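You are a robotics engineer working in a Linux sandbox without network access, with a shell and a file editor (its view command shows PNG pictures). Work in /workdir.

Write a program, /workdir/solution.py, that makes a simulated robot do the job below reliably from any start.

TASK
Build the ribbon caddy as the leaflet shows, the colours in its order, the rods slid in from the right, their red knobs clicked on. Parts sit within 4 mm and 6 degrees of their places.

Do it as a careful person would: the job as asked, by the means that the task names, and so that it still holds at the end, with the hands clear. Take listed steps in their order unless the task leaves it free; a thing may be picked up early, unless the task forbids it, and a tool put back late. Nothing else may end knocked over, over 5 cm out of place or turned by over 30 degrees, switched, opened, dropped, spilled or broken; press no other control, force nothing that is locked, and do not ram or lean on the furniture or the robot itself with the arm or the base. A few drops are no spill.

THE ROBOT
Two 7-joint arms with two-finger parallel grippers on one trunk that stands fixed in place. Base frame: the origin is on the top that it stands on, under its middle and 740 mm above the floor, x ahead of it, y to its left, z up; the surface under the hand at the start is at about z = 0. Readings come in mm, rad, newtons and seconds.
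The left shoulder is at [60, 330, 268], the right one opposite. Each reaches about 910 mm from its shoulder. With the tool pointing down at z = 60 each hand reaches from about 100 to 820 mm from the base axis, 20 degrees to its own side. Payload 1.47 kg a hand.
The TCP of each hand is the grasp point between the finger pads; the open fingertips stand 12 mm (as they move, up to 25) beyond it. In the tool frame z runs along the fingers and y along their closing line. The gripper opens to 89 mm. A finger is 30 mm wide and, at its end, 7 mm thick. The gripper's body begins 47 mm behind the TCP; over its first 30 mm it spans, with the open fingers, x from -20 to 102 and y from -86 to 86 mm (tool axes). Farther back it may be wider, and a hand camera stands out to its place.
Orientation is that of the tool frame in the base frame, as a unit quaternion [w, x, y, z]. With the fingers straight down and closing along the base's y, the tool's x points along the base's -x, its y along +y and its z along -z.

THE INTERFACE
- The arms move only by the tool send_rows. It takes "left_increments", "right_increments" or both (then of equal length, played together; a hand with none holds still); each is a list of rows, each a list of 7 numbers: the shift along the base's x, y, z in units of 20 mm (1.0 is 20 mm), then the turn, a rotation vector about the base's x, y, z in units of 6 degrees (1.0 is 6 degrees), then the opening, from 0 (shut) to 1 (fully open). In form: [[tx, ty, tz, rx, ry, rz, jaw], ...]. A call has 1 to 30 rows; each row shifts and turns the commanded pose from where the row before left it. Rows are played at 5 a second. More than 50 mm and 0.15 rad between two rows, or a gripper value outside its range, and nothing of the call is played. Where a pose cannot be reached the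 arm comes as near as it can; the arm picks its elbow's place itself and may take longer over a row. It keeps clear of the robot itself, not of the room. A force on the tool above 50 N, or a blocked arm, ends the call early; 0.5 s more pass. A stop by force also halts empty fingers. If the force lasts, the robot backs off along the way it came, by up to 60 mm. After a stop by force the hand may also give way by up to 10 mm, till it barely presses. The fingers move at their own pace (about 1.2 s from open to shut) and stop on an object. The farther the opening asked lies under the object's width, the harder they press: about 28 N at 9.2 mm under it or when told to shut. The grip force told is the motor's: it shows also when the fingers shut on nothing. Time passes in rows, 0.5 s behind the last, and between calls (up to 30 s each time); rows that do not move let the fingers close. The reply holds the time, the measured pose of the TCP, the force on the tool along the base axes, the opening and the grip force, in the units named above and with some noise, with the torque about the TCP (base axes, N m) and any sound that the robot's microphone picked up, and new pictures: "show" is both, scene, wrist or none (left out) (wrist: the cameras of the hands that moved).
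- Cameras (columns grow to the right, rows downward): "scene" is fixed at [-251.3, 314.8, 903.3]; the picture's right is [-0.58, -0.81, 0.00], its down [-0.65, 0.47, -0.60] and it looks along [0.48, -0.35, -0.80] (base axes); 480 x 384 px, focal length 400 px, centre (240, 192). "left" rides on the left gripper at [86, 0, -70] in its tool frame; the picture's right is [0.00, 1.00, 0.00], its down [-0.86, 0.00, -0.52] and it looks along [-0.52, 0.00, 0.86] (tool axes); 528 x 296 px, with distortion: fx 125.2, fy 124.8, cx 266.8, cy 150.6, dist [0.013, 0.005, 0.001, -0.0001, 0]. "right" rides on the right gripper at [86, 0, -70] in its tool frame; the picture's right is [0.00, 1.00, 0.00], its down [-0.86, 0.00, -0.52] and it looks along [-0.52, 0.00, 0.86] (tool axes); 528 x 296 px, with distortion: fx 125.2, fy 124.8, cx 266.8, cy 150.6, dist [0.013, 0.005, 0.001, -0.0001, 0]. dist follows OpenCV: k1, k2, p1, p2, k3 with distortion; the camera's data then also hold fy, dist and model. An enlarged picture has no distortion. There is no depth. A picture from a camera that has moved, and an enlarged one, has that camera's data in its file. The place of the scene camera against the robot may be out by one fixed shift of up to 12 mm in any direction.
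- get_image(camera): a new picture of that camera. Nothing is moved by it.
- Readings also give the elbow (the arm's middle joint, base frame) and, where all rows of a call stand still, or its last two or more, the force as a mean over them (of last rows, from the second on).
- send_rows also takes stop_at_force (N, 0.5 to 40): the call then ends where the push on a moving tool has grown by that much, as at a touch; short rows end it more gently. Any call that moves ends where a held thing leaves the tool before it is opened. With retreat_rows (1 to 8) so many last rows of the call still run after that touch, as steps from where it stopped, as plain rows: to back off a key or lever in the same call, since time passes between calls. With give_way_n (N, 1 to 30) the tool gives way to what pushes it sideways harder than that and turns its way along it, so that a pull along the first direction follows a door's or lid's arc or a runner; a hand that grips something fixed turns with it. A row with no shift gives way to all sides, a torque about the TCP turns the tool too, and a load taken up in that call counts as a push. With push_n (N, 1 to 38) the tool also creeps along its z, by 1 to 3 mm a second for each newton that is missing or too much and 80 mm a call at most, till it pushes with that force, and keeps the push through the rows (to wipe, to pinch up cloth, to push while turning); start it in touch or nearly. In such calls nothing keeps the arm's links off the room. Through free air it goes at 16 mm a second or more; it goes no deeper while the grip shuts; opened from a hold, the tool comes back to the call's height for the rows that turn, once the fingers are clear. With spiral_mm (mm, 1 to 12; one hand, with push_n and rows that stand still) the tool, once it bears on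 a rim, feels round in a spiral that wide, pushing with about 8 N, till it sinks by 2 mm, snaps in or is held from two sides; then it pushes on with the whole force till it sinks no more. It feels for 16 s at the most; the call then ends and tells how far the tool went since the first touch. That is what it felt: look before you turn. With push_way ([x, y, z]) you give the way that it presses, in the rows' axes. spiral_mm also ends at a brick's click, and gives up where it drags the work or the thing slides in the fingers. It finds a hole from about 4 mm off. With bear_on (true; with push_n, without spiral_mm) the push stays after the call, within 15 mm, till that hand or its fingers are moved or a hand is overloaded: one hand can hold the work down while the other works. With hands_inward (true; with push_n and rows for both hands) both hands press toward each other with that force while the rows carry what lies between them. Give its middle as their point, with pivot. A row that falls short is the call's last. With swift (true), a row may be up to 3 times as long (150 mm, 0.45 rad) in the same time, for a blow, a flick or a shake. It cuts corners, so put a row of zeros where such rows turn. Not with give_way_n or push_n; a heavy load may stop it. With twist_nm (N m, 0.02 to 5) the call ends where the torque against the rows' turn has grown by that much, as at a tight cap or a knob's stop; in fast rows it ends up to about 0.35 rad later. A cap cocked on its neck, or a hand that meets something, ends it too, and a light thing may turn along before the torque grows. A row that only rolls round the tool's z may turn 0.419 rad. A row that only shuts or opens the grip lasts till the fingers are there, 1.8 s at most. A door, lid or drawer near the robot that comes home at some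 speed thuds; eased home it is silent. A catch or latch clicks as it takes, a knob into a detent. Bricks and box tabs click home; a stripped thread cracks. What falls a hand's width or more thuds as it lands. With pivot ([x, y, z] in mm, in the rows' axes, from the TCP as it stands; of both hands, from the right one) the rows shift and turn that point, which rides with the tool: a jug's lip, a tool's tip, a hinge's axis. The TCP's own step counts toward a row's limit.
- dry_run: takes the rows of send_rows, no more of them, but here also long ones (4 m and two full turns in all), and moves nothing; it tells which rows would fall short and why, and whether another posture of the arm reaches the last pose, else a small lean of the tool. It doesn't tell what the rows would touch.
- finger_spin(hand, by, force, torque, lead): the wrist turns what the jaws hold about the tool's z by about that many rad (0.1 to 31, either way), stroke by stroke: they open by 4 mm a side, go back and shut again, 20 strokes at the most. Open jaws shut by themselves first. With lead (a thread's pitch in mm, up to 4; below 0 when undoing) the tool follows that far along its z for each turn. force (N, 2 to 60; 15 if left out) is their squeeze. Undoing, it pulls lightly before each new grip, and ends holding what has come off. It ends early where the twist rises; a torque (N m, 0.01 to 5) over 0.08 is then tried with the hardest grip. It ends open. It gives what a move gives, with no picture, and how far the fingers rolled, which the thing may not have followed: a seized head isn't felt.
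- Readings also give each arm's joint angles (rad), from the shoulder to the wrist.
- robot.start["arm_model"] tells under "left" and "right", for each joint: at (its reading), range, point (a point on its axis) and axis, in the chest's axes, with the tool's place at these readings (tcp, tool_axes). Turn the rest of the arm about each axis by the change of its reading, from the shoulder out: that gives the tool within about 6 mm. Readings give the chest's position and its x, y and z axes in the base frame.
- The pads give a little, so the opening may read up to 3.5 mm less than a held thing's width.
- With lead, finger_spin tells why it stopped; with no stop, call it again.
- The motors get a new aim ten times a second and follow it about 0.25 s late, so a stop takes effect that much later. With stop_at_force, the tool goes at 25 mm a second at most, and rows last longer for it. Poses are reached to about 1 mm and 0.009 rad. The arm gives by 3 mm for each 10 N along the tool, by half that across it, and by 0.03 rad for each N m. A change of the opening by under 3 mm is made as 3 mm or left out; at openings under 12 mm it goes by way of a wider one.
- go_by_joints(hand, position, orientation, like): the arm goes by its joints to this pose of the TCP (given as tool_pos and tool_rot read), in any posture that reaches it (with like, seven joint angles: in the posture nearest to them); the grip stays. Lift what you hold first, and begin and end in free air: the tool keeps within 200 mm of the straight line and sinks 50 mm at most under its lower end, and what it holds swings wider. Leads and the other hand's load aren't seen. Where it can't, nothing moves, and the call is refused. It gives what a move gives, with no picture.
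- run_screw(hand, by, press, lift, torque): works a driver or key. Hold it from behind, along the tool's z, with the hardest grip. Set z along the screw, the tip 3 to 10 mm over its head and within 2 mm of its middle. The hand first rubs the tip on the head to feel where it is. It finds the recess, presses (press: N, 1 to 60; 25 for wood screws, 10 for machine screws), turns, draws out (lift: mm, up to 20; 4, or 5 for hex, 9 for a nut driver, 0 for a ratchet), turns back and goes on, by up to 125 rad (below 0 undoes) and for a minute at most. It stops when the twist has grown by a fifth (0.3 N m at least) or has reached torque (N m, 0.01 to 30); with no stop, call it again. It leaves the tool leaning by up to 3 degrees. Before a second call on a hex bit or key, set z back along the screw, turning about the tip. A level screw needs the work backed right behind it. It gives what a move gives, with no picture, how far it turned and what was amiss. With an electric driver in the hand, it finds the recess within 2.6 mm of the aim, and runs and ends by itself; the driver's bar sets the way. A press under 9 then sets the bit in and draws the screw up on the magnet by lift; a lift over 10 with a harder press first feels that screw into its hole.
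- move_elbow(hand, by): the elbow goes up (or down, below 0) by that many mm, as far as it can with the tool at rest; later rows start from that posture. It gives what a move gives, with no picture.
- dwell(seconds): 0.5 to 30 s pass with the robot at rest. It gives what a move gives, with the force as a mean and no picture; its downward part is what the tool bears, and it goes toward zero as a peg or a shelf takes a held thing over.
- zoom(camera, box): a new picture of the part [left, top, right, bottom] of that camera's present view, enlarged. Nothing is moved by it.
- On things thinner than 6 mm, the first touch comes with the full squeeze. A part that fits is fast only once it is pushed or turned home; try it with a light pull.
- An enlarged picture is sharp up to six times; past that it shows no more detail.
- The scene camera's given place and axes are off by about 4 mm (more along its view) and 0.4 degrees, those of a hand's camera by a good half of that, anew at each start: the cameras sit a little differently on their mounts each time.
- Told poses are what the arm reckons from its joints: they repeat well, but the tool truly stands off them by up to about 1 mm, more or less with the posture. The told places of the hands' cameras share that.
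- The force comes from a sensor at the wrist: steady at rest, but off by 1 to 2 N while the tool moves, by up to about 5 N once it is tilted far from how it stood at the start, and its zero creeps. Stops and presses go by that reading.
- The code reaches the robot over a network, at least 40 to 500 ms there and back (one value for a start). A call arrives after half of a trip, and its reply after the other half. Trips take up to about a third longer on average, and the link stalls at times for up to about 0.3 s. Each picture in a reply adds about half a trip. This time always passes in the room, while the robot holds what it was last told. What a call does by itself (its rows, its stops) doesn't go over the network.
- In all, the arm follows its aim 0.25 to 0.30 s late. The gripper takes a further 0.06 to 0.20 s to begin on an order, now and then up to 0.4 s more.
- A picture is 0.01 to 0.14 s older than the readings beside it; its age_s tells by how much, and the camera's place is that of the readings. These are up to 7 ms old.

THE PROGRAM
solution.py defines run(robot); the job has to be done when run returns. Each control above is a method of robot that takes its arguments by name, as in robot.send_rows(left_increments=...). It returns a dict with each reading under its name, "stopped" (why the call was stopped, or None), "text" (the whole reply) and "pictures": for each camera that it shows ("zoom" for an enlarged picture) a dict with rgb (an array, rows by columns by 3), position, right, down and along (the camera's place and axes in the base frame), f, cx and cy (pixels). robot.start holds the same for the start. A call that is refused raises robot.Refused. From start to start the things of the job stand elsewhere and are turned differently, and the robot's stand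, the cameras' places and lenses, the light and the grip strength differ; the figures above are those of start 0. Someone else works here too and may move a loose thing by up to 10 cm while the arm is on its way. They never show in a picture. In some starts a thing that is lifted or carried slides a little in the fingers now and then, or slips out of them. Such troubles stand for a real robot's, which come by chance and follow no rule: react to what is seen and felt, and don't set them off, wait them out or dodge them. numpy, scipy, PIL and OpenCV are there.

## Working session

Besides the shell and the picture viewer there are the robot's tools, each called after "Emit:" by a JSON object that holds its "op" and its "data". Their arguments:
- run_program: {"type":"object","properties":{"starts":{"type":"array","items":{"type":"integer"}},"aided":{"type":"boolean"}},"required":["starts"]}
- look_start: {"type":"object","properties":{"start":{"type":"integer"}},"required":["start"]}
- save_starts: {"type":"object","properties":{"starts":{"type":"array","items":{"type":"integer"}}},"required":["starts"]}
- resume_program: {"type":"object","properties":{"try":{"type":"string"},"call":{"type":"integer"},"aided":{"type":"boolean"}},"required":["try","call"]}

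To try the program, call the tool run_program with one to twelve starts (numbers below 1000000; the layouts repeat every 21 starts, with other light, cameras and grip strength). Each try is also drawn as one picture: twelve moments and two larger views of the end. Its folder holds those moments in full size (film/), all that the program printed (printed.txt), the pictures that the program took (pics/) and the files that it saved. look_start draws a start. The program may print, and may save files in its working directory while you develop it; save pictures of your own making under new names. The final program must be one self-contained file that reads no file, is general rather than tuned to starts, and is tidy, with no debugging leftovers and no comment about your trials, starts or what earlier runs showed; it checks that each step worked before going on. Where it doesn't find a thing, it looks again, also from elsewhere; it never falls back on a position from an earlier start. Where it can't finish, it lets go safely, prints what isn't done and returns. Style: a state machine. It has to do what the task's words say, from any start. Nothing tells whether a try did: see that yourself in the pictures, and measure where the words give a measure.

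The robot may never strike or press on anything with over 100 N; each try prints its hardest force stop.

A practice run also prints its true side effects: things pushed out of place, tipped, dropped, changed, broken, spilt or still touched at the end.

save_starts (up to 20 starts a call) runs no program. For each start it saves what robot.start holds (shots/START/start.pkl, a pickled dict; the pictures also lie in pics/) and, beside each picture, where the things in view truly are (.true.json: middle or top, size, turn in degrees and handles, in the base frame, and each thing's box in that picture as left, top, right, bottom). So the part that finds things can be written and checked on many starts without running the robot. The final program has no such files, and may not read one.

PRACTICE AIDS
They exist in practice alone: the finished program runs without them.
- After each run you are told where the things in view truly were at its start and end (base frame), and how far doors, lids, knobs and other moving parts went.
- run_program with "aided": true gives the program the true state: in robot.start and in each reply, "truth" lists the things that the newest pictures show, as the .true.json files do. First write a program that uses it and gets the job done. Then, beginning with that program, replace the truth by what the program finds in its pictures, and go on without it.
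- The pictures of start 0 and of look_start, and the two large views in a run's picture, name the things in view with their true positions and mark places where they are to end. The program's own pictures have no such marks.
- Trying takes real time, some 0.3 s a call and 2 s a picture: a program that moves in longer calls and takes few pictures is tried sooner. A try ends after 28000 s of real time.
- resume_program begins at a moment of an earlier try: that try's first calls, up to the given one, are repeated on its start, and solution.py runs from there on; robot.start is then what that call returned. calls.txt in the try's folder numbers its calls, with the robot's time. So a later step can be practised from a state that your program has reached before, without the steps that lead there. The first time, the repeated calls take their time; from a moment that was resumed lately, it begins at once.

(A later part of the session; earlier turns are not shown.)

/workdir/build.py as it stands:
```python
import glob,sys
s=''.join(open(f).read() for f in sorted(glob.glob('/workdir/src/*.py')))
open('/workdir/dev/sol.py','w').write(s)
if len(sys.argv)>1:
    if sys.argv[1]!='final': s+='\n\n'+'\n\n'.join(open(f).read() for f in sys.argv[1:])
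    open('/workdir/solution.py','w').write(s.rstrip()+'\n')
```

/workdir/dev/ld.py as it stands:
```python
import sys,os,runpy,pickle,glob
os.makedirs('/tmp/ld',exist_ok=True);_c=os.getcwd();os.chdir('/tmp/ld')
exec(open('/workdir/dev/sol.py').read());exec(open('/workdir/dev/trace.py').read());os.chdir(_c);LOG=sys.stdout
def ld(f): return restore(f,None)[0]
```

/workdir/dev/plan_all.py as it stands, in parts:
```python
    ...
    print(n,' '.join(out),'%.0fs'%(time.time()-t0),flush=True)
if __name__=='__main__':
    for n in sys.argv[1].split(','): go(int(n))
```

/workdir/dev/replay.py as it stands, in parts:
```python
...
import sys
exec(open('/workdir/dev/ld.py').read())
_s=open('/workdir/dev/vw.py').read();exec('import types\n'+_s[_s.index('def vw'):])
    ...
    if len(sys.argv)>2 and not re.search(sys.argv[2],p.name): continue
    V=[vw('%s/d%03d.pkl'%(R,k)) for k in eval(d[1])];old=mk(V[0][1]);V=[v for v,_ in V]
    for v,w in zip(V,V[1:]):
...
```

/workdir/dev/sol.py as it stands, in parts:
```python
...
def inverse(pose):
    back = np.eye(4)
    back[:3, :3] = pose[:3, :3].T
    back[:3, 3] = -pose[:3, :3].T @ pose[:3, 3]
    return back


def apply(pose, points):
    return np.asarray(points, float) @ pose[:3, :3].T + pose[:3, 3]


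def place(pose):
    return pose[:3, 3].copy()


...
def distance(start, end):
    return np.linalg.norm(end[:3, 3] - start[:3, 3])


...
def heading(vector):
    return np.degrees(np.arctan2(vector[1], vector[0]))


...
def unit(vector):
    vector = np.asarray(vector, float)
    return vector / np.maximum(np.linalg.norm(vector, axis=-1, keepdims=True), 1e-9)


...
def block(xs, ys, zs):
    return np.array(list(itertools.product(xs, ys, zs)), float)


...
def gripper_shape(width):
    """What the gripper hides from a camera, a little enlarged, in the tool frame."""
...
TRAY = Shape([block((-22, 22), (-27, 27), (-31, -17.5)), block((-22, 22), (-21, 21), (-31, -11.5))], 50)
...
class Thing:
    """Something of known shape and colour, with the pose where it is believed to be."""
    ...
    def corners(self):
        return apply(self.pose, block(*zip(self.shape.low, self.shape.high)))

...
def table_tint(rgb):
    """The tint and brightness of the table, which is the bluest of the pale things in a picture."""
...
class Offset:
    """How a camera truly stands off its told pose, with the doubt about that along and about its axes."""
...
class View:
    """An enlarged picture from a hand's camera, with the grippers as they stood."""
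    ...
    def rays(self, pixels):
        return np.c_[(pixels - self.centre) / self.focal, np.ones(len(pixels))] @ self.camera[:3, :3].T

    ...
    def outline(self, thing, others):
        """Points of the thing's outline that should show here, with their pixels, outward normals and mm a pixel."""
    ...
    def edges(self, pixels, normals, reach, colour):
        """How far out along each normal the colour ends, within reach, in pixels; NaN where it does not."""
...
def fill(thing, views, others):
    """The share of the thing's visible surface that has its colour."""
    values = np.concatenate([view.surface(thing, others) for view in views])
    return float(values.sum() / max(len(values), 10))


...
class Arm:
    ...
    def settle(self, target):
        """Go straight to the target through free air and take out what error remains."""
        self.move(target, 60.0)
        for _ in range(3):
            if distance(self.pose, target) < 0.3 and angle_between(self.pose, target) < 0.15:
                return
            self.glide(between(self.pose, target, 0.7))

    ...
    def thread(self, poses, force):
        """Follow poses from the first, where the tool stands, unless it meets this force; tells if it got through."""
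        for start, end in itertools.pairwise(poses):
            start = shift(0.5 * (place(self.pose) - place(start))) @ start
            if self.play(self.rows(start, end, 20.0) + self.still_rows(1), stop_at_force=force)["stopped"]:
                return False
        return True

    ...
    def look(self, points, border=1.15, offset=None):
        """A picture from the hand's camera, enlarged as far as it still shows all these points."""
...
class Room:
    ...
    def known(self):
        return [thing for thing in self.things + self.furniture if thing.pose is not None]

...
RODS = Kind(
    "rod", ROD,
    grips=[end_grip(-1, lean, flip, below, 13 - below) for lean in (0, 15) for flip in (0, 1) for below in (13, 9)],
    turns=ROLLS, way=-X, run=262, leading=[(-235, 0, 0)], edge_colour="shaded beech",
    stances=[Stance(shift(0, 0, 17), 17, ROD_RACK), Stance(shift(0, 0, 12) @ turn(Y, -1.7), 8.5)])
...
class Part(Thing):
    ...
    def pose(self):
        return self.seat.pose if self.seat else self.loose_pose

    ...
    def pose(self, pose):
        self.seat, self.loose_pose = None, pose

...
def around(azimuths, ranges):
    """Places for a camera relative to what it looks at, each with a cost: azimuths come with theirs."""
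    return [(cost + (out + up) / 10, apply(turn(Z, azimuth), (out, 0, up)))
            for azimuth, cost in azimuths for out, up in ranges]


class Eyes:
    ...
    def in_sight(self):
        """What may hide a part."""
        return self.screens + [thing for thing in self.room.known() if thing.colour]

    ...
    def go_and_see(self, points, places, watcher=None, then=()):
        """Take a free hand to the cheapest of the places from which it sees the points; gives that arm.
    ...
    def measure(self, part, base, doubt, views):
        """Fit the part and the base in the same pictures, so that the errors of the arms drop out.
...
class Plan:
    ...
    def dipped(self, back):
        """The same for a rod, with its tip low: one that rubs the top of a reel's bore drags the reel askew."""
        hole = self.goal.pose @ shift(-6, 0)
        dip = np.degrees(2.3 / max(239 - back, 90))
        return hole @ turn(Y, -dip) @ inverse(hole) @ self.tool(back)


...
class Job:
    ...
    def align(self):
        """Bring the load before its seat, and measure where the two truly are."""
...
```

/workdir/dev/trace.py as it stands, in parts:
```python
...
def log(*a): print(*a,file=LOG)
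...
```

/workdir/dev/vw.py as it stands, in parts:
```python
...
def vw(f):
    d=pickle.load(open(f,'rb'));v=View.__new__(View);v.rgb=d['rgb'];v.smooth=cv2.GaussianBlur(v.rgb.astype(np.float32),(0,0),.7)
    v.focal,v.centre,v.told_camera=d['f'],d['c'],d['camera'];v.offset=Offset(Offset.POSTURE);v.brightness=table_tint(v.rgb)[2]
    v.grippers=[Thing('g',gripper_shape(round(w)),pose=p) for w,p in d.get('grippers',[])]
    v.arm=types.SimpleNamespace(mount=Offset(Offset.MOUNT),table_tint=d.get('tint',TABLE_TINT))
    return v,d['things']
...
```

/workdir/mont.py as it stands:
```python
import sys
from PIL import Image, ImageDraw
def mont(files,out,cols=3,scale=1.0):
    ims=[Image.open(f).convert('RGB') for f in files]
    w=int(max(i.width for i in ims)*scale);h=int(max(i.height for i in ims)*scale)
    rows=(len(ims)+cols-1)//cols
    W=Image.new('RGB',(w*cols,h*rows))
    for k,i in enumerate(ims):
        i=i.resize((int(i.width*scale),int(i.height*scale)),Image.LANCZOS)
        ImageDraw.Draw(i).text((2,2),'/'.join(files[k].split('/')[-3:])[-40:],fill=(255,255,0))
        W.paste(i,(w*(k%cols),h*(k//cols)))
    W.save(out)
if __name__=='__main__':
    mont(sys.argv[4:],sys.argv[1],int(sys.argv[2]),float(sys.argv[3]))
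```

View /tmp/m.png

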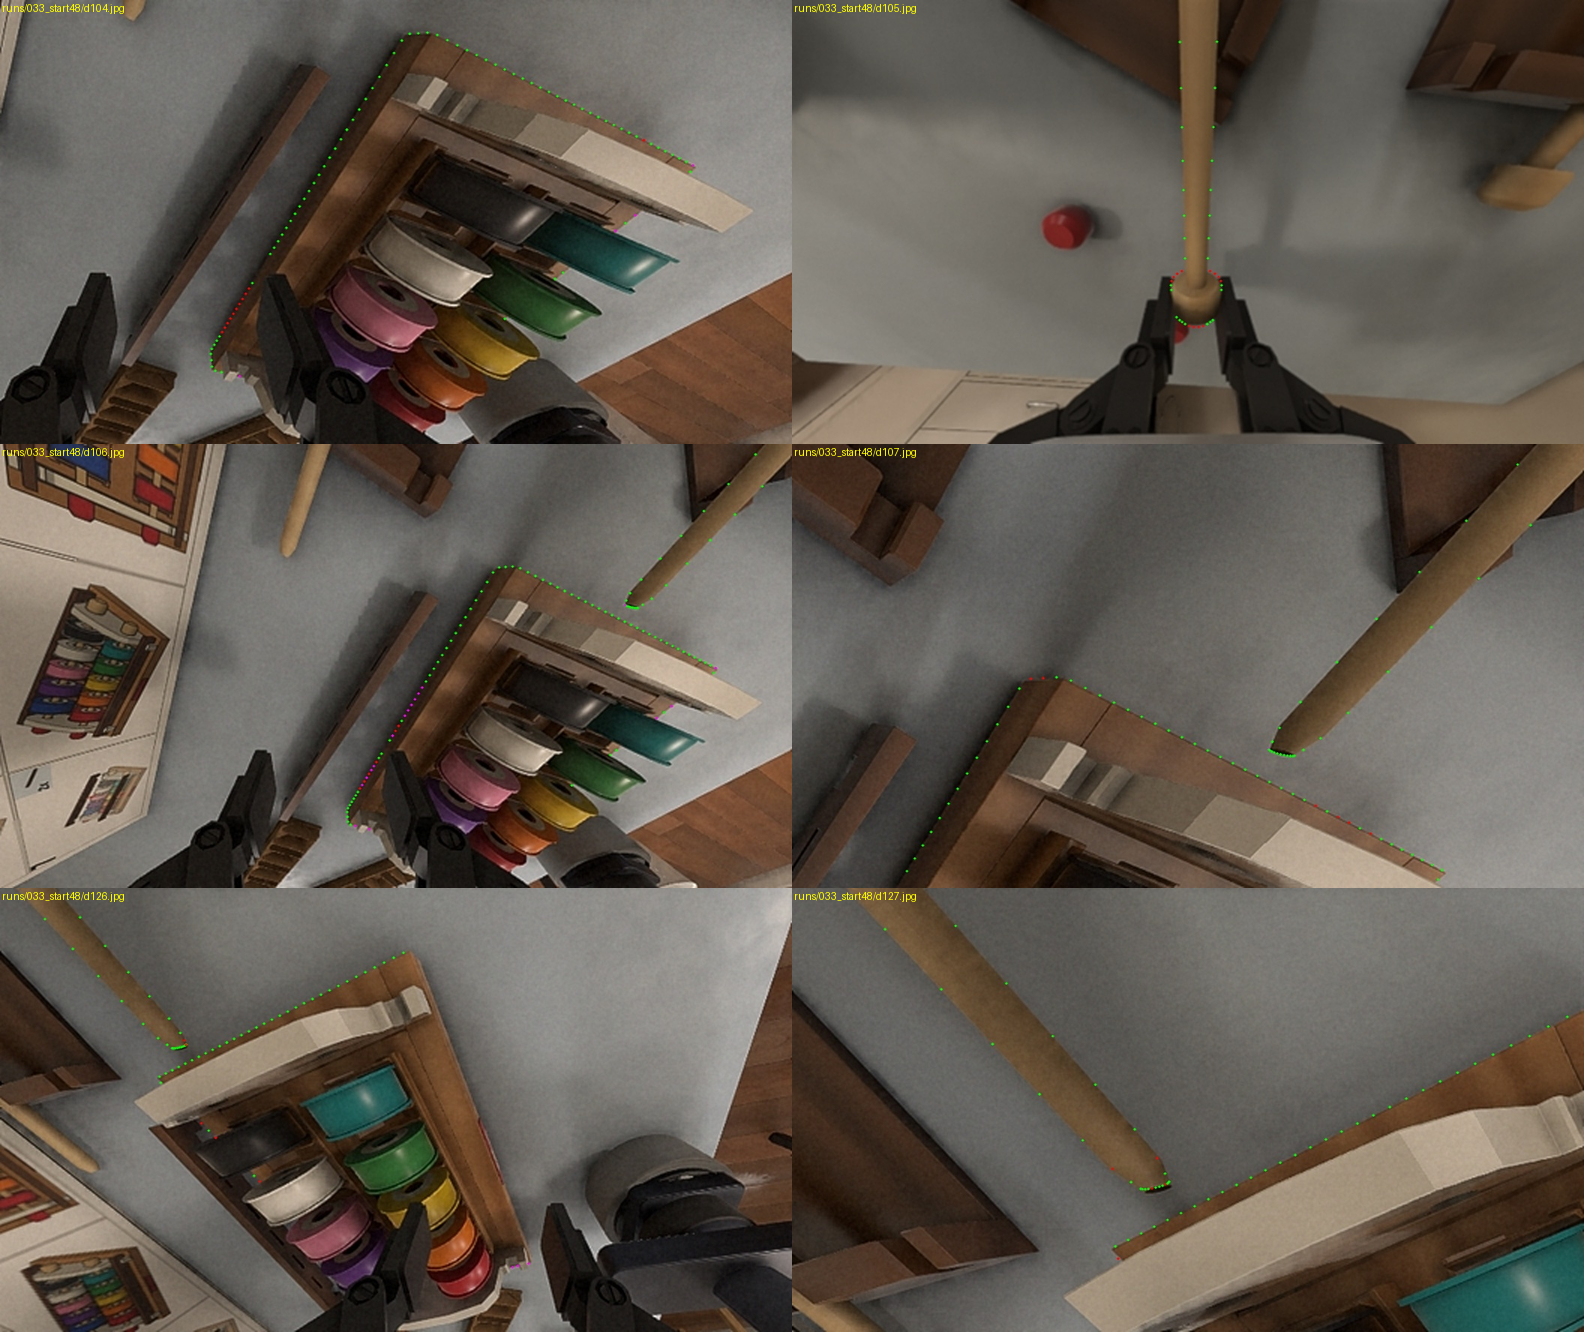

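```bash
cd /workdir ; cat > dev/x5.py <<'E'
def hook(job,robot):
    plan=job.plan;arm=plan.arm;rod=plan.part;base=job.base;eyes=job.eyes
    def tip(): return apply(inverse(base.pose)@rod.pose,(-245,0,0))
    def check(tag):
        log(tag,'believed tip',tip())
        keep=rod.pose,base.pose;views=[]
        leading=apply(rod.pose,RODS.leading)
        for side in (0,180):
            az=[(heading(base.pose[:3,1])+side+off,abs(off)) for off in range(-60,61,20)]
            try: w=eyes.go_and_see(leading,around(az,((170,140),(150,190),(230,180),(300,240),(90,220))),arm.other,plan.put_postures)
            except Setback as e: log(e);continue
            views.append(w.look(np.vstack([rod.corners(),base.corners()]),1.05))
            views.append(w.look(leading+block((-30,30),(-30,30),(-30,30)),1.0,views[-1].offset))
            log('cam',apply(inverse(base.pose),place(views[-1].camera)))
        rod.pose=keep[0]
        eyes.measure(rod,base,np.diag([9.,9,9,1,1,1]),views)
        log(tag,'measured tip',tip(),'head',place(inverse(base.pose)@rod.pose))
        rod.pose,base.pose=keep
    job.align()
    check('entry')
    arm.settle(plan.dipped(252))
    check('252')
    arm.thread([plan.dipped(252),plan.dipped(247)],4)
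    check('247')
    raise SystemExit
E
echo "dict(resume='/workdir/runs/033_start48/s0522_ALIGN.pkl')" > dev/cfg.txt; python3 build.py dev/trace.py dev/x5.py
```

```text
(no output)
```

Emit:
{"op": "resume_program", "data": {"try": "033_start48", "call": 522, "aided": true}}

```text
start 48: the program ran to its end; ended at 945 s after 36 calls; force stops 0; side effects: rc rod0 is still touched; picture: runs/034_start48/film.png
truly, at the start (base frame, mm): caddy base middle [173.0, -55.0, 20.0], turned -93.0 degrees; end panel middle [288.0, -284.0, 40.0], turned -19.0 degrees; slotted bar middle [372.0, -11.0, 12.0], turned -90.0 degrees; end panel middle [272.0, -330.0, 40.0], turned -19.0 degrees; slotted bar middle [280.0, 441.0, 12.0], turned 170.0 degrees; satin ribbon reel middle [339.0, 245.0, 31.0], turned 179.0 degrees; satin ribbon reel middle [202.0, 238.0, 31.0], turned 160.0 degrees; satin ribbon reel middle [338.0, 157.0, 31.0], turned 179.0 degrees; satin ribbon reel middle [232.0, 321.0, 31.0], turned 160.0 degrees; satin ribbon reel middle [340.0, 333.0, 31.0], turned 179.0 degrees; satin ribbon reel middle [186.0, 197.0, 31.0], turned 160.0 degrees; satin ribbon reel middle [339.0, 201.0, 31.0], turned 179.0 degrees; satin ribbon reel middle [217.0, 279.0, 31.0], turned 160.0 degrees; satin ribbon reel middle [340.0, 289.0, 31.0], turned 179.0 degrees; satin ribbon reel middle [171.0, 155.0, 31.0], turned 160.0 degrees; reel rod middle [415.0, -248.0, 17.0], turned -178.0 degrees
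truly, at the end (base frame, mm): caddy base middle [227.0, -56.0, 20.0], turned -82.0 degrees; end panel middle [212.0, 52.0, 46.0], turned 8.0 degrees; slotted bar middle [372.0, -11.0, 12.0], turned -90.0 degrees; end panel middle [242.0, -164.0, 46.0], turned 8.0 degrees; slotted bar middle [280.0, 441.0, 12.0], turned 170.0 degrees; satin ribbon reel middle [178.0, 13.0, 51.0], turned -172.0 degrees; satin ribbon reel middle [183.0, -24.0, 51.0], turned 8.0 degrees; satin ribbon reel middle [188.0, -62.0, 51.0], turned 8.0 degrees; satin ribbon reel middle [193.0, -99.0, 51.0], turned -172.0 degrees; satin ribbon reel middle [198.0, -136.0, 51.0], turned 8.0 degrees; satin ribbon reel middle [255.0, 24.0, 51.0], turned 8.0 degrees; satin ribbon reel middle [260.0, -14.0, 51.0], turned 8.0 degrees; satin ribbon reel middle [265.0, -51.0, 51.0], turned 8.0 degrees; satin ribbon reel middle [270.0, -89.0, 51.0], turned 8.0 degrees; satin ribbon reel middle [275.0, -126.0, 51.0], turned 8.0 degrees; reel rod middle [296.0, -299.0, 53.0], turned 177.0 degrees
```

```bash
cd /workdir && cat runs/034_start48/log.txt | cut -c1-250
```

```text
   confirm base 0.93 fill 0.77 [-0.95 -0.46  0.45  0.   -0.    0.21] d 1
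   feel right 6 N short 0.0 off [-0.08  0.02 -0.   -0.08 -0.33 -0.07] F [ 0.5 -0.4  0. ] w 23.6
   measure base 0.92 [ 0.26  0.44 -0.46 -0.    0.03 -0.  ] part 0.96 fill 0.93 [ 0.35 -0.02 -0.3   0.   -0.08 -0.02] rel [377.72  37.29  52.66] d [2, 3, 4]
entry believed tip [132.72  38.56  51.26]
cam [145.03 209.54 193.6 ]
cam [  87.9  -119.78  194.18]
   measure base 0.95 [-0.41 -0.05  0.6  -0.02  0.02  0.09] part 1.00 fill 0.97 [ 0.44 -2.31 -1.83 -0.01 -0.17  0.21] rel [378.61  34.42  50.38] d [5, 6, 7, 8]
entry measured tip [133.62  35.15  48.18] head [378.61  34.42  50.38]
252 believed tip [122.24  37.82  51.79]
cam [135.6  209.89 194.5 ]
cam [  77.13 -120.36  194.69]
   measure base 0.95 [-0.3  -0.04  0.49  0.    0.02  0.1 ] part 1.00 fill 0.96 [ 0.35 -2.99 -1.23 -0.01  0.01  0.13] rel [367.89  35.04  57.1 ] d [9, 10, 11, 12]
252 measured tip [122.99  34.12  50.17] head [367.89  35.04  57.1 ]
247 believed tip [116.7   38.08  54.13]
cam [129.53 210.61 197.11]
cam [  78.25 -101.45  246.69]
   measure base 0.94 [-0.76  0.12  0.42  0.    0.05  0.05] part 1.00 fill 0.95 [ 0.28 -2.23 -1.82 -0.   -0.42  0.11] rel [362.71  36.26  56.95] d [13, 14, 15, 16]
247 measured tip [117.81  35.17  50.22] head [362.71  36.26  56.95]
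```

```bash
cd /workdir && echo "dict()" > dev/cfg.txt; grep 'find black' runs/033_*/log.txt | cut -c1-200; grep -v REFUSED runs/033_start53/log.txt | grep -B8 -A14 '!! GRASP' | cut -c1-230; grep -v REFUSED runs/033_start48/log.txt | grep -A14 '!! APPROACH the knob' | cut -c1-230;  python3 mont.py /tmp/m.png 2 0.75 runs/033_start48/d147.jpg runs/033_start48/d148.jpg runs/033_start49/d001.jpg runs/033_start49/d002.jpg
```

```text
runs/033_start21/log.txt:   find black reel 14 0.87 [128.  -0.  31.] s0 | 0.21 [ 319. -449.   31.] s0
runs/033_start39/log.txt:   find black reel 14 1.12 [196. 334.  31.] s0 | 0.30 [209. -63.  31.] s0
runs/033_start40/log.txt:   find black reel 14 1.17 [157.  74.  31.] s0 | 0.32 [ 278. -373.   31.] s0
runs/033_start43/log.txt:   find black reel 14 0.48 [176. 170.  31.] s0 | 0.45 [346. 279.  31.] s0
runs/033_start43/log.txt:   find black reel 2 1.14 [159. 172.  31.] s0
runs/033_start48/log.txt:   find black reel 14 0.53 [ 328. -330.   31.] s0 | 0.37 [188. 156.  31.] s0
runs/033_start48/log.txt:   find black reel 2 0.46 [ 331. -329.   31.] s0
runs/033_start48/log.txt:   find black reel 14 0.85 [172. 156.  31.] s0 | 0.13 [ 445. -352.   31.] s0
runs/033_start49/log.txt:   find black reel 14 1.18 [187.  96.  31.] s0 | 0.60 [ 277. -382.   31.] s0
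runs/033_start51/log.txt:   find black reel 14 1.07 [189.  90.  31.] s0 | 0.39 [ 341. -338.   31.] s0
runs/033_start53/log.txt:   find black reel 14 0.59 [256. 244.  31.] s0 | 0.31 [284. 305.  31.] s0
runs/033_start53/log.txt:   find black reel 2 1.07 [243. 242.  31.] s0
[402 738s] CHOOSE
  PLAN teal reel [320. 460.  31.] -> teal reel [186. -67.  51.] left grip 0 slant 0/0 [-0.46 -0.17  0.    2.88 -0.    0.43  1.12] [ 1.26  0.13  0.    2.44 -0.    0.58 -0.31]
[402 738s] APPROACH
   confirm teal reel 0.18 fill 1.00 [-1.16  0.01  0.03 -0.   -0.   -1.01] d 81
   confirm teal reel 0.78 fill 0.99 [-0.53  0.18  0.05  0.   -0.   -0.23] d 82
[408 747s] GRASP
   feel left 8 N short -0.8 off [-0.11 -0.32  0.78  0.08 -0.24  0.16] F [ 0.4 -0.4  0. ] w 63.9
   TEXT 412 send_rows stopped in row 7 (left hand): the held thing left the tool; the commanded pose is now the measured one []
  !! GRASP the teal reel slipped out of the fingers
[412 757s] RECOVER
[412 757s] SURVEY
[456 809s] FIND_PARTS
   find teal reel 14 1.00 [319. 509.  11.] s2 | 0.08 [311. 534.  31.] s0
   find teal reel 2 1.00 [319. 508.  11.] s2
   cpu 9
[462 824s] CHOOSE
  PLAN teal reel [319. 508.  11.] -> spot [420. 170.  27.] left grip 6 slant 45/47 [-0.18  0.04  0.    2.83 -1.51  0.76  2.76] [ 0.47  0.03  0.    2.76 -2.8   0.48  0.21]
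[462 824s] APPROACH
   confirm teal reel 1.00 fill 1.00 [-0.03  1.32  0.53 -0.93  0.    0.  ] d 83
   confirm teal reel 1.00 fill 1.00 [-0.02  0.58  0.1   0.   -0.   -0.  ] d 84
[467 839s] GRASP
   feel left 8 N short 0.5 off [ 0.75  0.17 -0.09  0.   -0.03 -0.05] F [-0.5 -0.3 -0.1] w 63.9
  !! GRASP the teal reel was not gripped
[469 846s] RECOVER
[471 850s] SURVEY
[517 915s] FIND_PARTS
   find teal reel 14 1.00 [373. 570.  11.] s2 | 0.11 [358. 591.  31.] s0
   find teal reel 2 1.00 [374. 570.  11.] s2
   cpu 10
[523 928s] CHOOSE
  PLAN teal reel [374. 570.  11.] -> spot [420. 140.  27.] left grip 7 slant 60/41 [-0.16  0.54  0.    2.18 -0.95  1.27  2.74] [0.48 0.06 0.   2.67 2.67 0.34 1.13]
[523 928s] APPROACH
   confirm teal reel 1.00 fill 1.00 [-0.01 -1.4   0.45 -0.06  0.   -0.  ] d 85
   confirm teal reel 1.00 fill 1.00 [-0.03  0.15 -0.44  0.    0.   -0.  ] d 86
[528 943s] GRASP
   feel left 8 N short 0.3 off [ 0.15  0.32 -0.2   0.01 -0.08  0.  ] F [-0.2 -0.5 -0.3] w 63.7
[532 953s] CARRY
  !! APPROACH the knob is not where it had been seen
[774 1341s] RECOVER
[775 1344s] SURVEY
[820 1399s] FIND_PARTS
   find knob 14 0.87 [ 317. -443.   11.] s0
[820 1399s] CHOOSE
  PLAN knob [ 317. -443.   11.] -> front knob [171.  57.  54.] left grip 7 slant 45/60 [ 1.18  1.19  0.    0.97  1.01  0.55 -1.46] [ 0.04  0.64  0.    2.76 -1.84 -0.96 -2.48]
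[820 1399s] APPROACH
   confirm knob 1.00 fill 0.98 [ 0.01 -0.06  0.41  0.01  0.    0.  ] d 149
   confirm knob 1.00 fill 1.00 [ 0.    0.02  0.33 -0.    0.   -0.  ] d 150
[830 1423s] GRASP
   feel left 8 N short -0.1 off [ 0.09  0.12  0.18  0.12  0.02 -0.05] F [0.8 1.2 0.6] w 38.0
[834 1432s] CARRY
[841 1445s] ALIGN
   confirm base 0.95 fill 0.84 [-0.82  0.37  0.32 -0.   -0.    0.09] d 151
```

View /tmp/m.png

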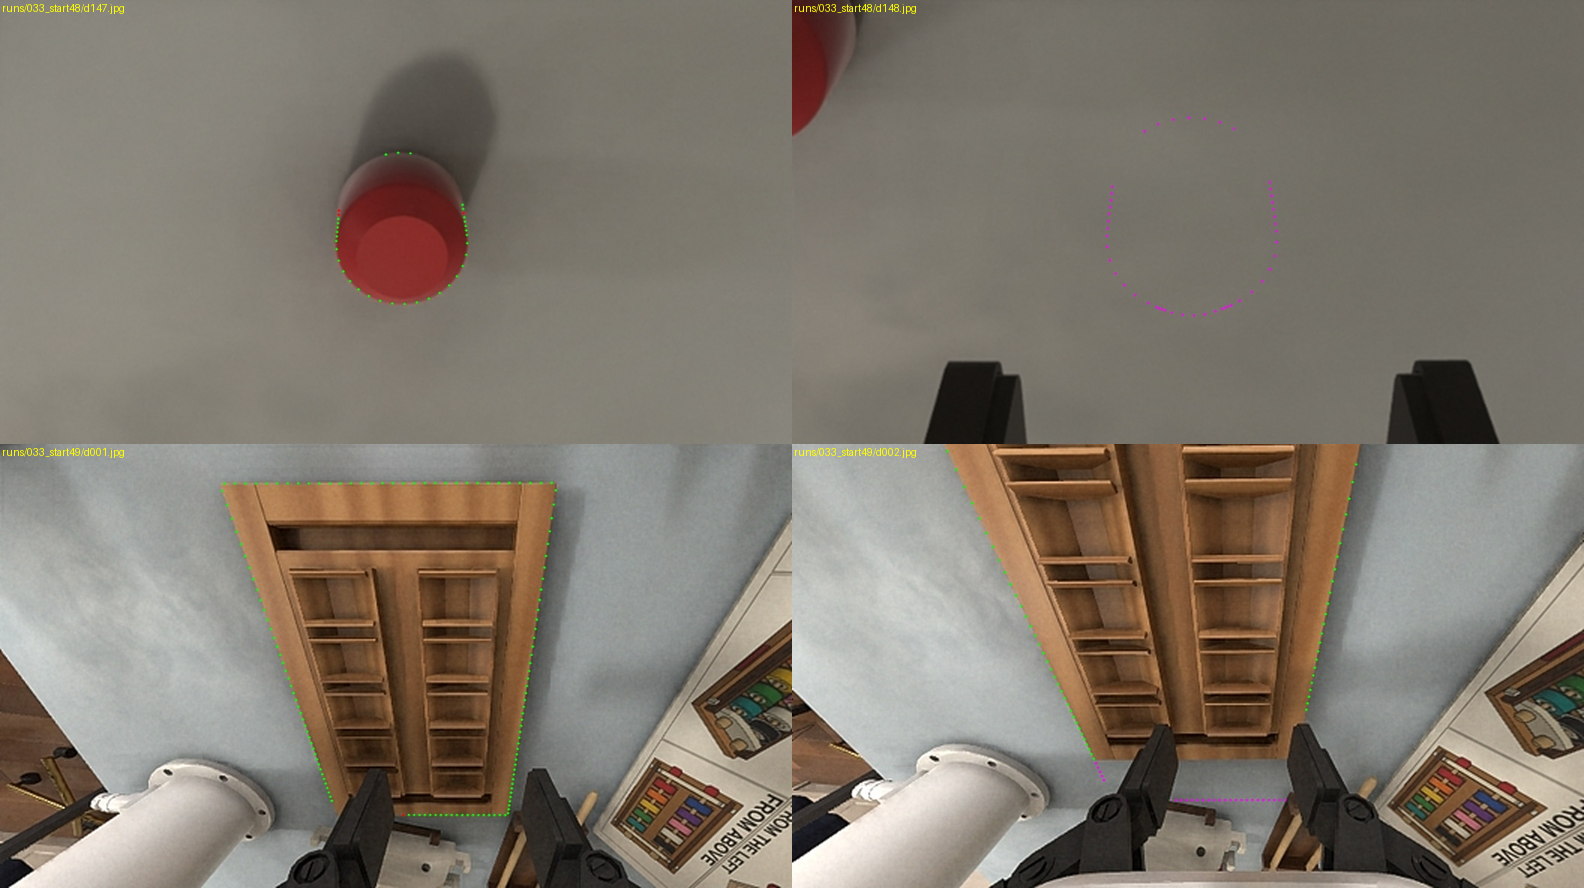

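```bash
cd /workdir && cat dev/vw.py; cat > /tmp/b.py <<'E'
exec(open('/workdir/dev/ld.py').read())
import re
class A: pass
def load(f,j):
    d=pickle.load(open(f,'rb'))
    v=View.__new__(View);a=A();a.table_tint=d['tint'];a.mount=Offset(Offset.MOUNT)
    v.arm=a;v.rgb=d['rgb'];v.smooth=cv2.GaussianBlur(v.rgb.astype(np.float32),(0,0),0.7);v.focal=d['f'];v.centre=d['c'];v.told_camera=d['camera'];v.offset=Offset(Offset.POSTURE);v.brightness=table_tint(v.rgb)[2]
    v.grippers=[Thing('g',gripper_shape(round(w)),pose=p) for w,p in d['grippers']]
    return v,d['things']
def weakest(t,v,others,k=3):
    P,px,n,sc=v.outline(t,others)
    if not len(P): return 0,0,0
    out=v.edges(px,n,np.maximum(1.5/sc,2),t.edge_colour);ok=np.abs(np.nan_to_num(out,nan=99))*sc<0.4+2*(0.1+.5*sc)
    pl=unit(np.cross(v.rays(px),v.rays(px+n[:,::-1]*(1,-1))))
    s=ok.sum()/max(len(ok),20);an=np.radians(np.arange(0,180,15))+np.radians(heading(t.pose[:3,0]));w=(pl[:,:2]@np.array([np.cos(an),np.sin(an)]))**2
    return s,((ok@w+k*s)/(w.sum(0)+k)).min(),len(ok)
if __name__=='__main__':
  res={}
  for R in sorted(glob.glob('/workdir/runs/033_*')):
    ch=sorted(glob.glob(R+'/s*_CHOOSE.pkl'));cur=None;call=0
    for l in open(R+'/log.txt'):
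        m=re.match(r'\[(\d+) .*\] (\w+)',l)
        if m:
            call,st=int(m[1]),m[2]
            if st=='CHOOSE': j=ld(R+'/s%04d_CHOOSE.pkl'%call)
        m=re.match(r'   confirm .* d (\d+)',l)
        if m:
            v,[(name,col,pose)]=load(R+'/d%03d.pkl'%int(m[1]),j)
            t=min((p for p in [j.base]+j.parts if p.name==name and p.pose is not None),key=lambda p:distance(p.pose,pose))
            t.pose=pose
            others=[o for o in j.eyes.in_sight() if o is not t]+[o for o in j.room.known() if o.shape is TRAY]
            res.setdefault((t.kind.name,st),[]).append((*weakest(t,v,others),fill(t,[v],others),R[-2:],m[1]))
  for k,r in res.items():
    print(k,len(r),'share pct',np.percentile([x[0] for x in r],[0,5,50]),'weak',np.percentile([x[1] for x in r],[0,5,50]),'fill',np.percentile([x[3] for x in r],[0,5,50]))
    for x in sorted(r,key=lambda x:x[1])[:5]: print('    %.2f %.2f n%d fill %.2f'%x[:4],x[4:])
E
python3 /tmp/b.py
```

```text
import sys,pickle,types;sys.path.insert(0,'/workdir/dev')
import sol
from sol import *
np.set_printoptions(precision=2,suppress=True,linewidth=200)
def tw(T): return np.r_[T[:3,3],np.degrees(rotvec_between(np.eye(4),T))]
def vw(f):
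    d=pickle.load(open(f,'rb'));v=View.__new__(View);v.rgb=d['rgb'];v.smooth=cv2.GaussianBlur(v.rgb.astype(np.float32),(0,0),.7)
    v.focal,v.centre,v.told_camera=d['f'],d['c'],d['camera'];v.offset=Offset(Offset.POSTURE);v.brightness=table_tint(v.rgb)[2]
    v.grippers=[Thing('g',gripper_shape(round(w)),pose=p) for w,p in d.get('grippers',[])]
    v.arm=types.SimpleNamespace(mount=Offset(Offset.MOUNT),table_tint=d.get('tint',TABLE_TINT))
    return v,d['things']
KINDS={k.name:k for k in (BASES,PANELS,REELS,RODS,KNOBS,BARS)}
def mk(things): return [Part(KINDS['reel' if 'reel' in n else n],c,p) for n,c,p in things]
def wire(v,things,k=3,gain=1.0):
    im=cv2.resize(np.clip(v.rgb[...,::-1]*gain,0,255).astype(np.uint8),None,fx=k,fy=k,interpolation=cv2.INTER_CUBIC)
    for b in things:
        for p in np.clip(v.project(apply(b.pose,b.shape.points))[0],-9,3000): cv2.circle(im,tuple(np.round((p+.5)*k-.5).astype(int)),1,(0,255,0),-1)
    return im
('base', 'APPROACH') 16 share pct [0.69 0.9  1.  ] weak [0.22 0.78 1.  ] fill [0.85 0.87 0.96]
    0.69 0.22 n84 fill 0.85 ('49', '2')
    0.97 0.97 n139 fill 0.96 ('40', '1')
    0.99 0.98 n86 fill 0.91 ('51', '2')
    0.99 0.98 n88 fill 0.88 ('39', '2')
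    0.99 0.98 n102 fill 0.95 ('40', '2')
('base', 'SET_DOWN') 7 share pct [1. 1. 1.] weak [1. 1. 1.] fill [0.96 0.97 0.98]
    1.00 1.00 n138 fill 0.98 ('51', '3')
    1.00 1.00 n139 fill 0.98 ('40', '3')
    1.00 1.00 n127 fill 0.99 ('39', '3')
    1.00 1.00 n139 fill 0.98 ('43', '3')
    1.00 1.00 n125 fill 0.98 ('53', '3')
('end panel', 'APPROACH') 32 share pct [0.99 0.99 1.  ] weak [0.93 0.99 1.  ] fill [0.98 0.99 1.  ]
    0.99 0.93 n136 fill 1.00 ('21', '5')
    0.99 0.99 n132 fill 1.00 ('43', '11')
    0.99 0.99 n152 fill 1.00 ('51', '4')
    1.00 1.00 n120 fill 1.00 ('49', '4')
    1.00 1.00 n130 fill 1.00 ('43', '5')
('base', 'ALIGN') 142 share pct [0.25 0.76 0.96] weak [0.45 0.62 0.9 ] fill [0.44 0.56 0.81]
    0.25 0.45 n6 fill 0.76 ('49', '97')
    0.93 0.52 n76 fill 0.98 ('53', '20')
    0.62 0.53 n34 fill 0.76 ('40', '98')
    0.70 0.56 n27 fill 0.82 ('43', '34')
    0.77 0.57 n30 fill 0.66 ('40', '130')
('reel', 'APPROACH') 155 share pct [0.02 0.86 0.98] weak [0.   0.8  0.95] fill [0.02 0.85 0.99]
    0.02 0.00 n44 fill 0.02 ('48', '52')
    0.71 0.59 n31 fill 0.27 ('21', '39')
    0.81 0.70 n43 fill 0.94 ('40', '46')
    0.84 0.74 n32 fill 0.97 ('53', '19')
    0.80 0.76 n40 fill 0.97 ('40', '61')
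('rod', 'APPROACH') 28 share pct [0.83 0.89 0.94] weak [0.6  0.7  0.92] fill [0.87 0.88 0.97]
    0.83 0.60 n58 fill 0.97 ('51', '96')
    0.90 0.69 n60 fill 0.98 ('48', '98')
    0.91 0.73 n54 fill 0.95 ('51', '97')
    0.88 0.74 n60 fill 0.98 ('51', '88')
    0.93 0.79 n60 fill 0.97 ('48', '130')
('knob', 'APPROACH') 42 share pct [0.   0.94 1.  ] weak [0.   0.87 1.  ] fill [0.   0.88 0.94]
    0.00 0.00 n48 fill 0.00 ('48', '148')
    0.94 0.84 n35 fill 0.93 ('40', '116')
    0.94 0.86 n50 fill 0.96 ('40', '107')
    0.94 0.90 n50 fill 0.91 ('51', '104')
    0.98 0.95 n48 fill 0.88 ('49', '116')
('slotted bar', 'APPROACH') 28 share pct [0.93 0.96 1.  ] weak [0.49 0.93 1.  ] fill [0.72 0.78 0.96]
    0.93 0.49 n94 fill 0.98 ('49', '134')
    0.96 0.93 n54 fill 0.88 ('40', '135')
    0.96 0.94 n54 fill 0.74 ('40', '136')
    0.98 0.96 n54 fill 0.86 ('48', '165')
    0.98 0.97 n54 fill 0.72 ('48', '166')
('knob', 'SET_DOWN') 6 share pct [0.97 0.98 1.  ] weak [0.96 0.97 1.  ] fill [0.86 0.86 0.91]
    0.97 0.96 n35 fill 0.92 ('51', '118')
    1.00 1.00 n50 fill 0.88 ('40', '106')
    1.00 1.00 n34 fill 0.90 ('40', '118')
    1.00 1.00 n33 fill 0.91 ('49', '105')
    1.00 1.00 n36 fill 0.93 ('49', '117')
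('reel', 'SET_DOWN') 1 share pct [1. 1. 1.] weak [1. 1. 1.] fill [1. 1. 1.]
    1.00 1.00 n49 fill 1.00 ('53', '87')
```

```bash
cd /workdir && grep -H -B1 'slipped' runs/0*/log.txt | cut -c1-220; grep -c 'has slid' runs/0*/log.txt | grep -v ':0'; ls runs | wc -l; ls -d runs/029* runs/030* runs/031* runs/033* | tr '\n' ' '; cat src/10_geom.py
```

```text
runs/029_start0/log.txt-   TEXT 858 send_rows stopped in row 6 (right hand): the held thing left the tool; the commanded pose is now the measured one []
runs/029_start0/log.txt:  !! GRASP the slotted bar slipped out of the fingers
--
runs/029_start0/log.txt-   TEXT 1093 send_rows stopped in row 3 (left hand): the held thing left the tool; the commanded pose is now the measured one []
runs/029_start0/log.txt:  !! GRASP the slotted bar slipped out of the fingers
--
runs/033_start49/log.txt-   TEXT 95 send_rows stopped in row 5 (right hand): the held thing left the tool; the commanded pose is now the measured one []
runs/033_start49/log.txt:  !! GRASP the base slipped out of the fingers
--
runs/033_start53/log.txt-   TEXT 412 send_rows stopped in row 7 (left hand): the held thing left the tool; the commanded pose is now the measured one []
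runs/033_start53/log.txt:  !! GRASP the teal reel slipped out of the fingers
runs/029_start0/log.txt:6
runs/033_start48/log.txt:3
71
runs/029_start0 runs/029_start10 runs/029_start3 runs/029_start8 runs/030_start9 runs/031_start22 runs/031_start23 runs/031_start25 runs/031_start27 runs/031_start28 runs/031_start30 runs/031_start32 runs/031_start37 runs/033_start21 runs/033_start39 runs/033_start40 runs/033_start43 runs/033_start48 runs/033_start49 runs/033_start51 runs/033_start53 import collections
import enum
import functools
import itertools
import re

import cv2
import numpy as np
from scipy import ndimage
from scipy.linalg import block_diag
from scipy.spatial import ConvexHull
from scipy.spatial.transform import Rotation

# ---------------------------------------------------------------------------
# Poses: 4 x 4 matrices, in mm; angles in degrees unless they are joint angles
# ---------------------------------------------------------------------------

X, Y, Z = np.eye(3)


def shift(x, y=None, z=0.0):
    """A pure shift, from a vector or from its components."""
    pose = np.eye(4)
    pose[:3, 3] = x if y is None else (x, y, z)
    return pose


def spin(rotvec):
    """A pure turn, from a rotation vector in rad."""
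    pose = np.eye(4)
    pose[:3, :3] = cv2.Rodrigues(np.asarray(rotvec, float))[0]
    return pose


def turn(axis, degrees):
    return spin(axis * np.radians(degrees))


def flat_pose(x, y, yaw, z=0.0):
    return shift(x, y, z) @ turn(Z, yaw)


def inverse(pose):
    back = np.eye(4)
    back[:3, :3] = pose[:3, :3].T
    back[:3, 3] = -pose[:3, :3].T @ pose[:3, 3]
    return back


def apply(pose, points):
    return np.asarray(points, float) @ pose[:3, :3].T + pose[:3, 3]


def place(pose):
    return pose[:3, 3].copy()


def rotvec_between(start, end):
    """The turn from one pose to another, about the base axes, in rad."""
    return Rotation.from_matrix(end[:3, :3] @ start[:3, :3].T).as_rotvec()


def angle_between(start, end):
    return np.degrees(np.linalg.norm(rotvec_between(start, end)))


def distance(start, end):
    return np.linalg.norm(end[:3, 3] - start[:3, 3])


def between(start, end, share):
    """The pose at this share of the straight way from one pose to another."""
    pose = spin(share * rotvec_between(start, end)) @ start
    pose[:3, 3] = place(start) + share * (place(end) - place(start))
    return pose


def heading(vector):
    return np.degrees(np.arctan2(vector[1], vector[0]))


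def wrap(degrees, period=360.0):
    return (degrees + period / 2) % period - period / 2


def unit(vector):
    vector = np.asarray(vector, float)
    return vector / np.maximum(np.linalg.norm(vector, axis=-1, keepdims=True), 1e-9)


def tool_down(x, y, z, yaw):
    """The fingers straight down, with the camera's side towards yaw."""
    return flat_pose(x, y, yaw, z) @ turn(X, 180)


def slant(tool):
    """How far the fingers point from straight down."""
    return np.degrees(np.arccos(np.clip(-tool[2, 2], -1, 1)))
```

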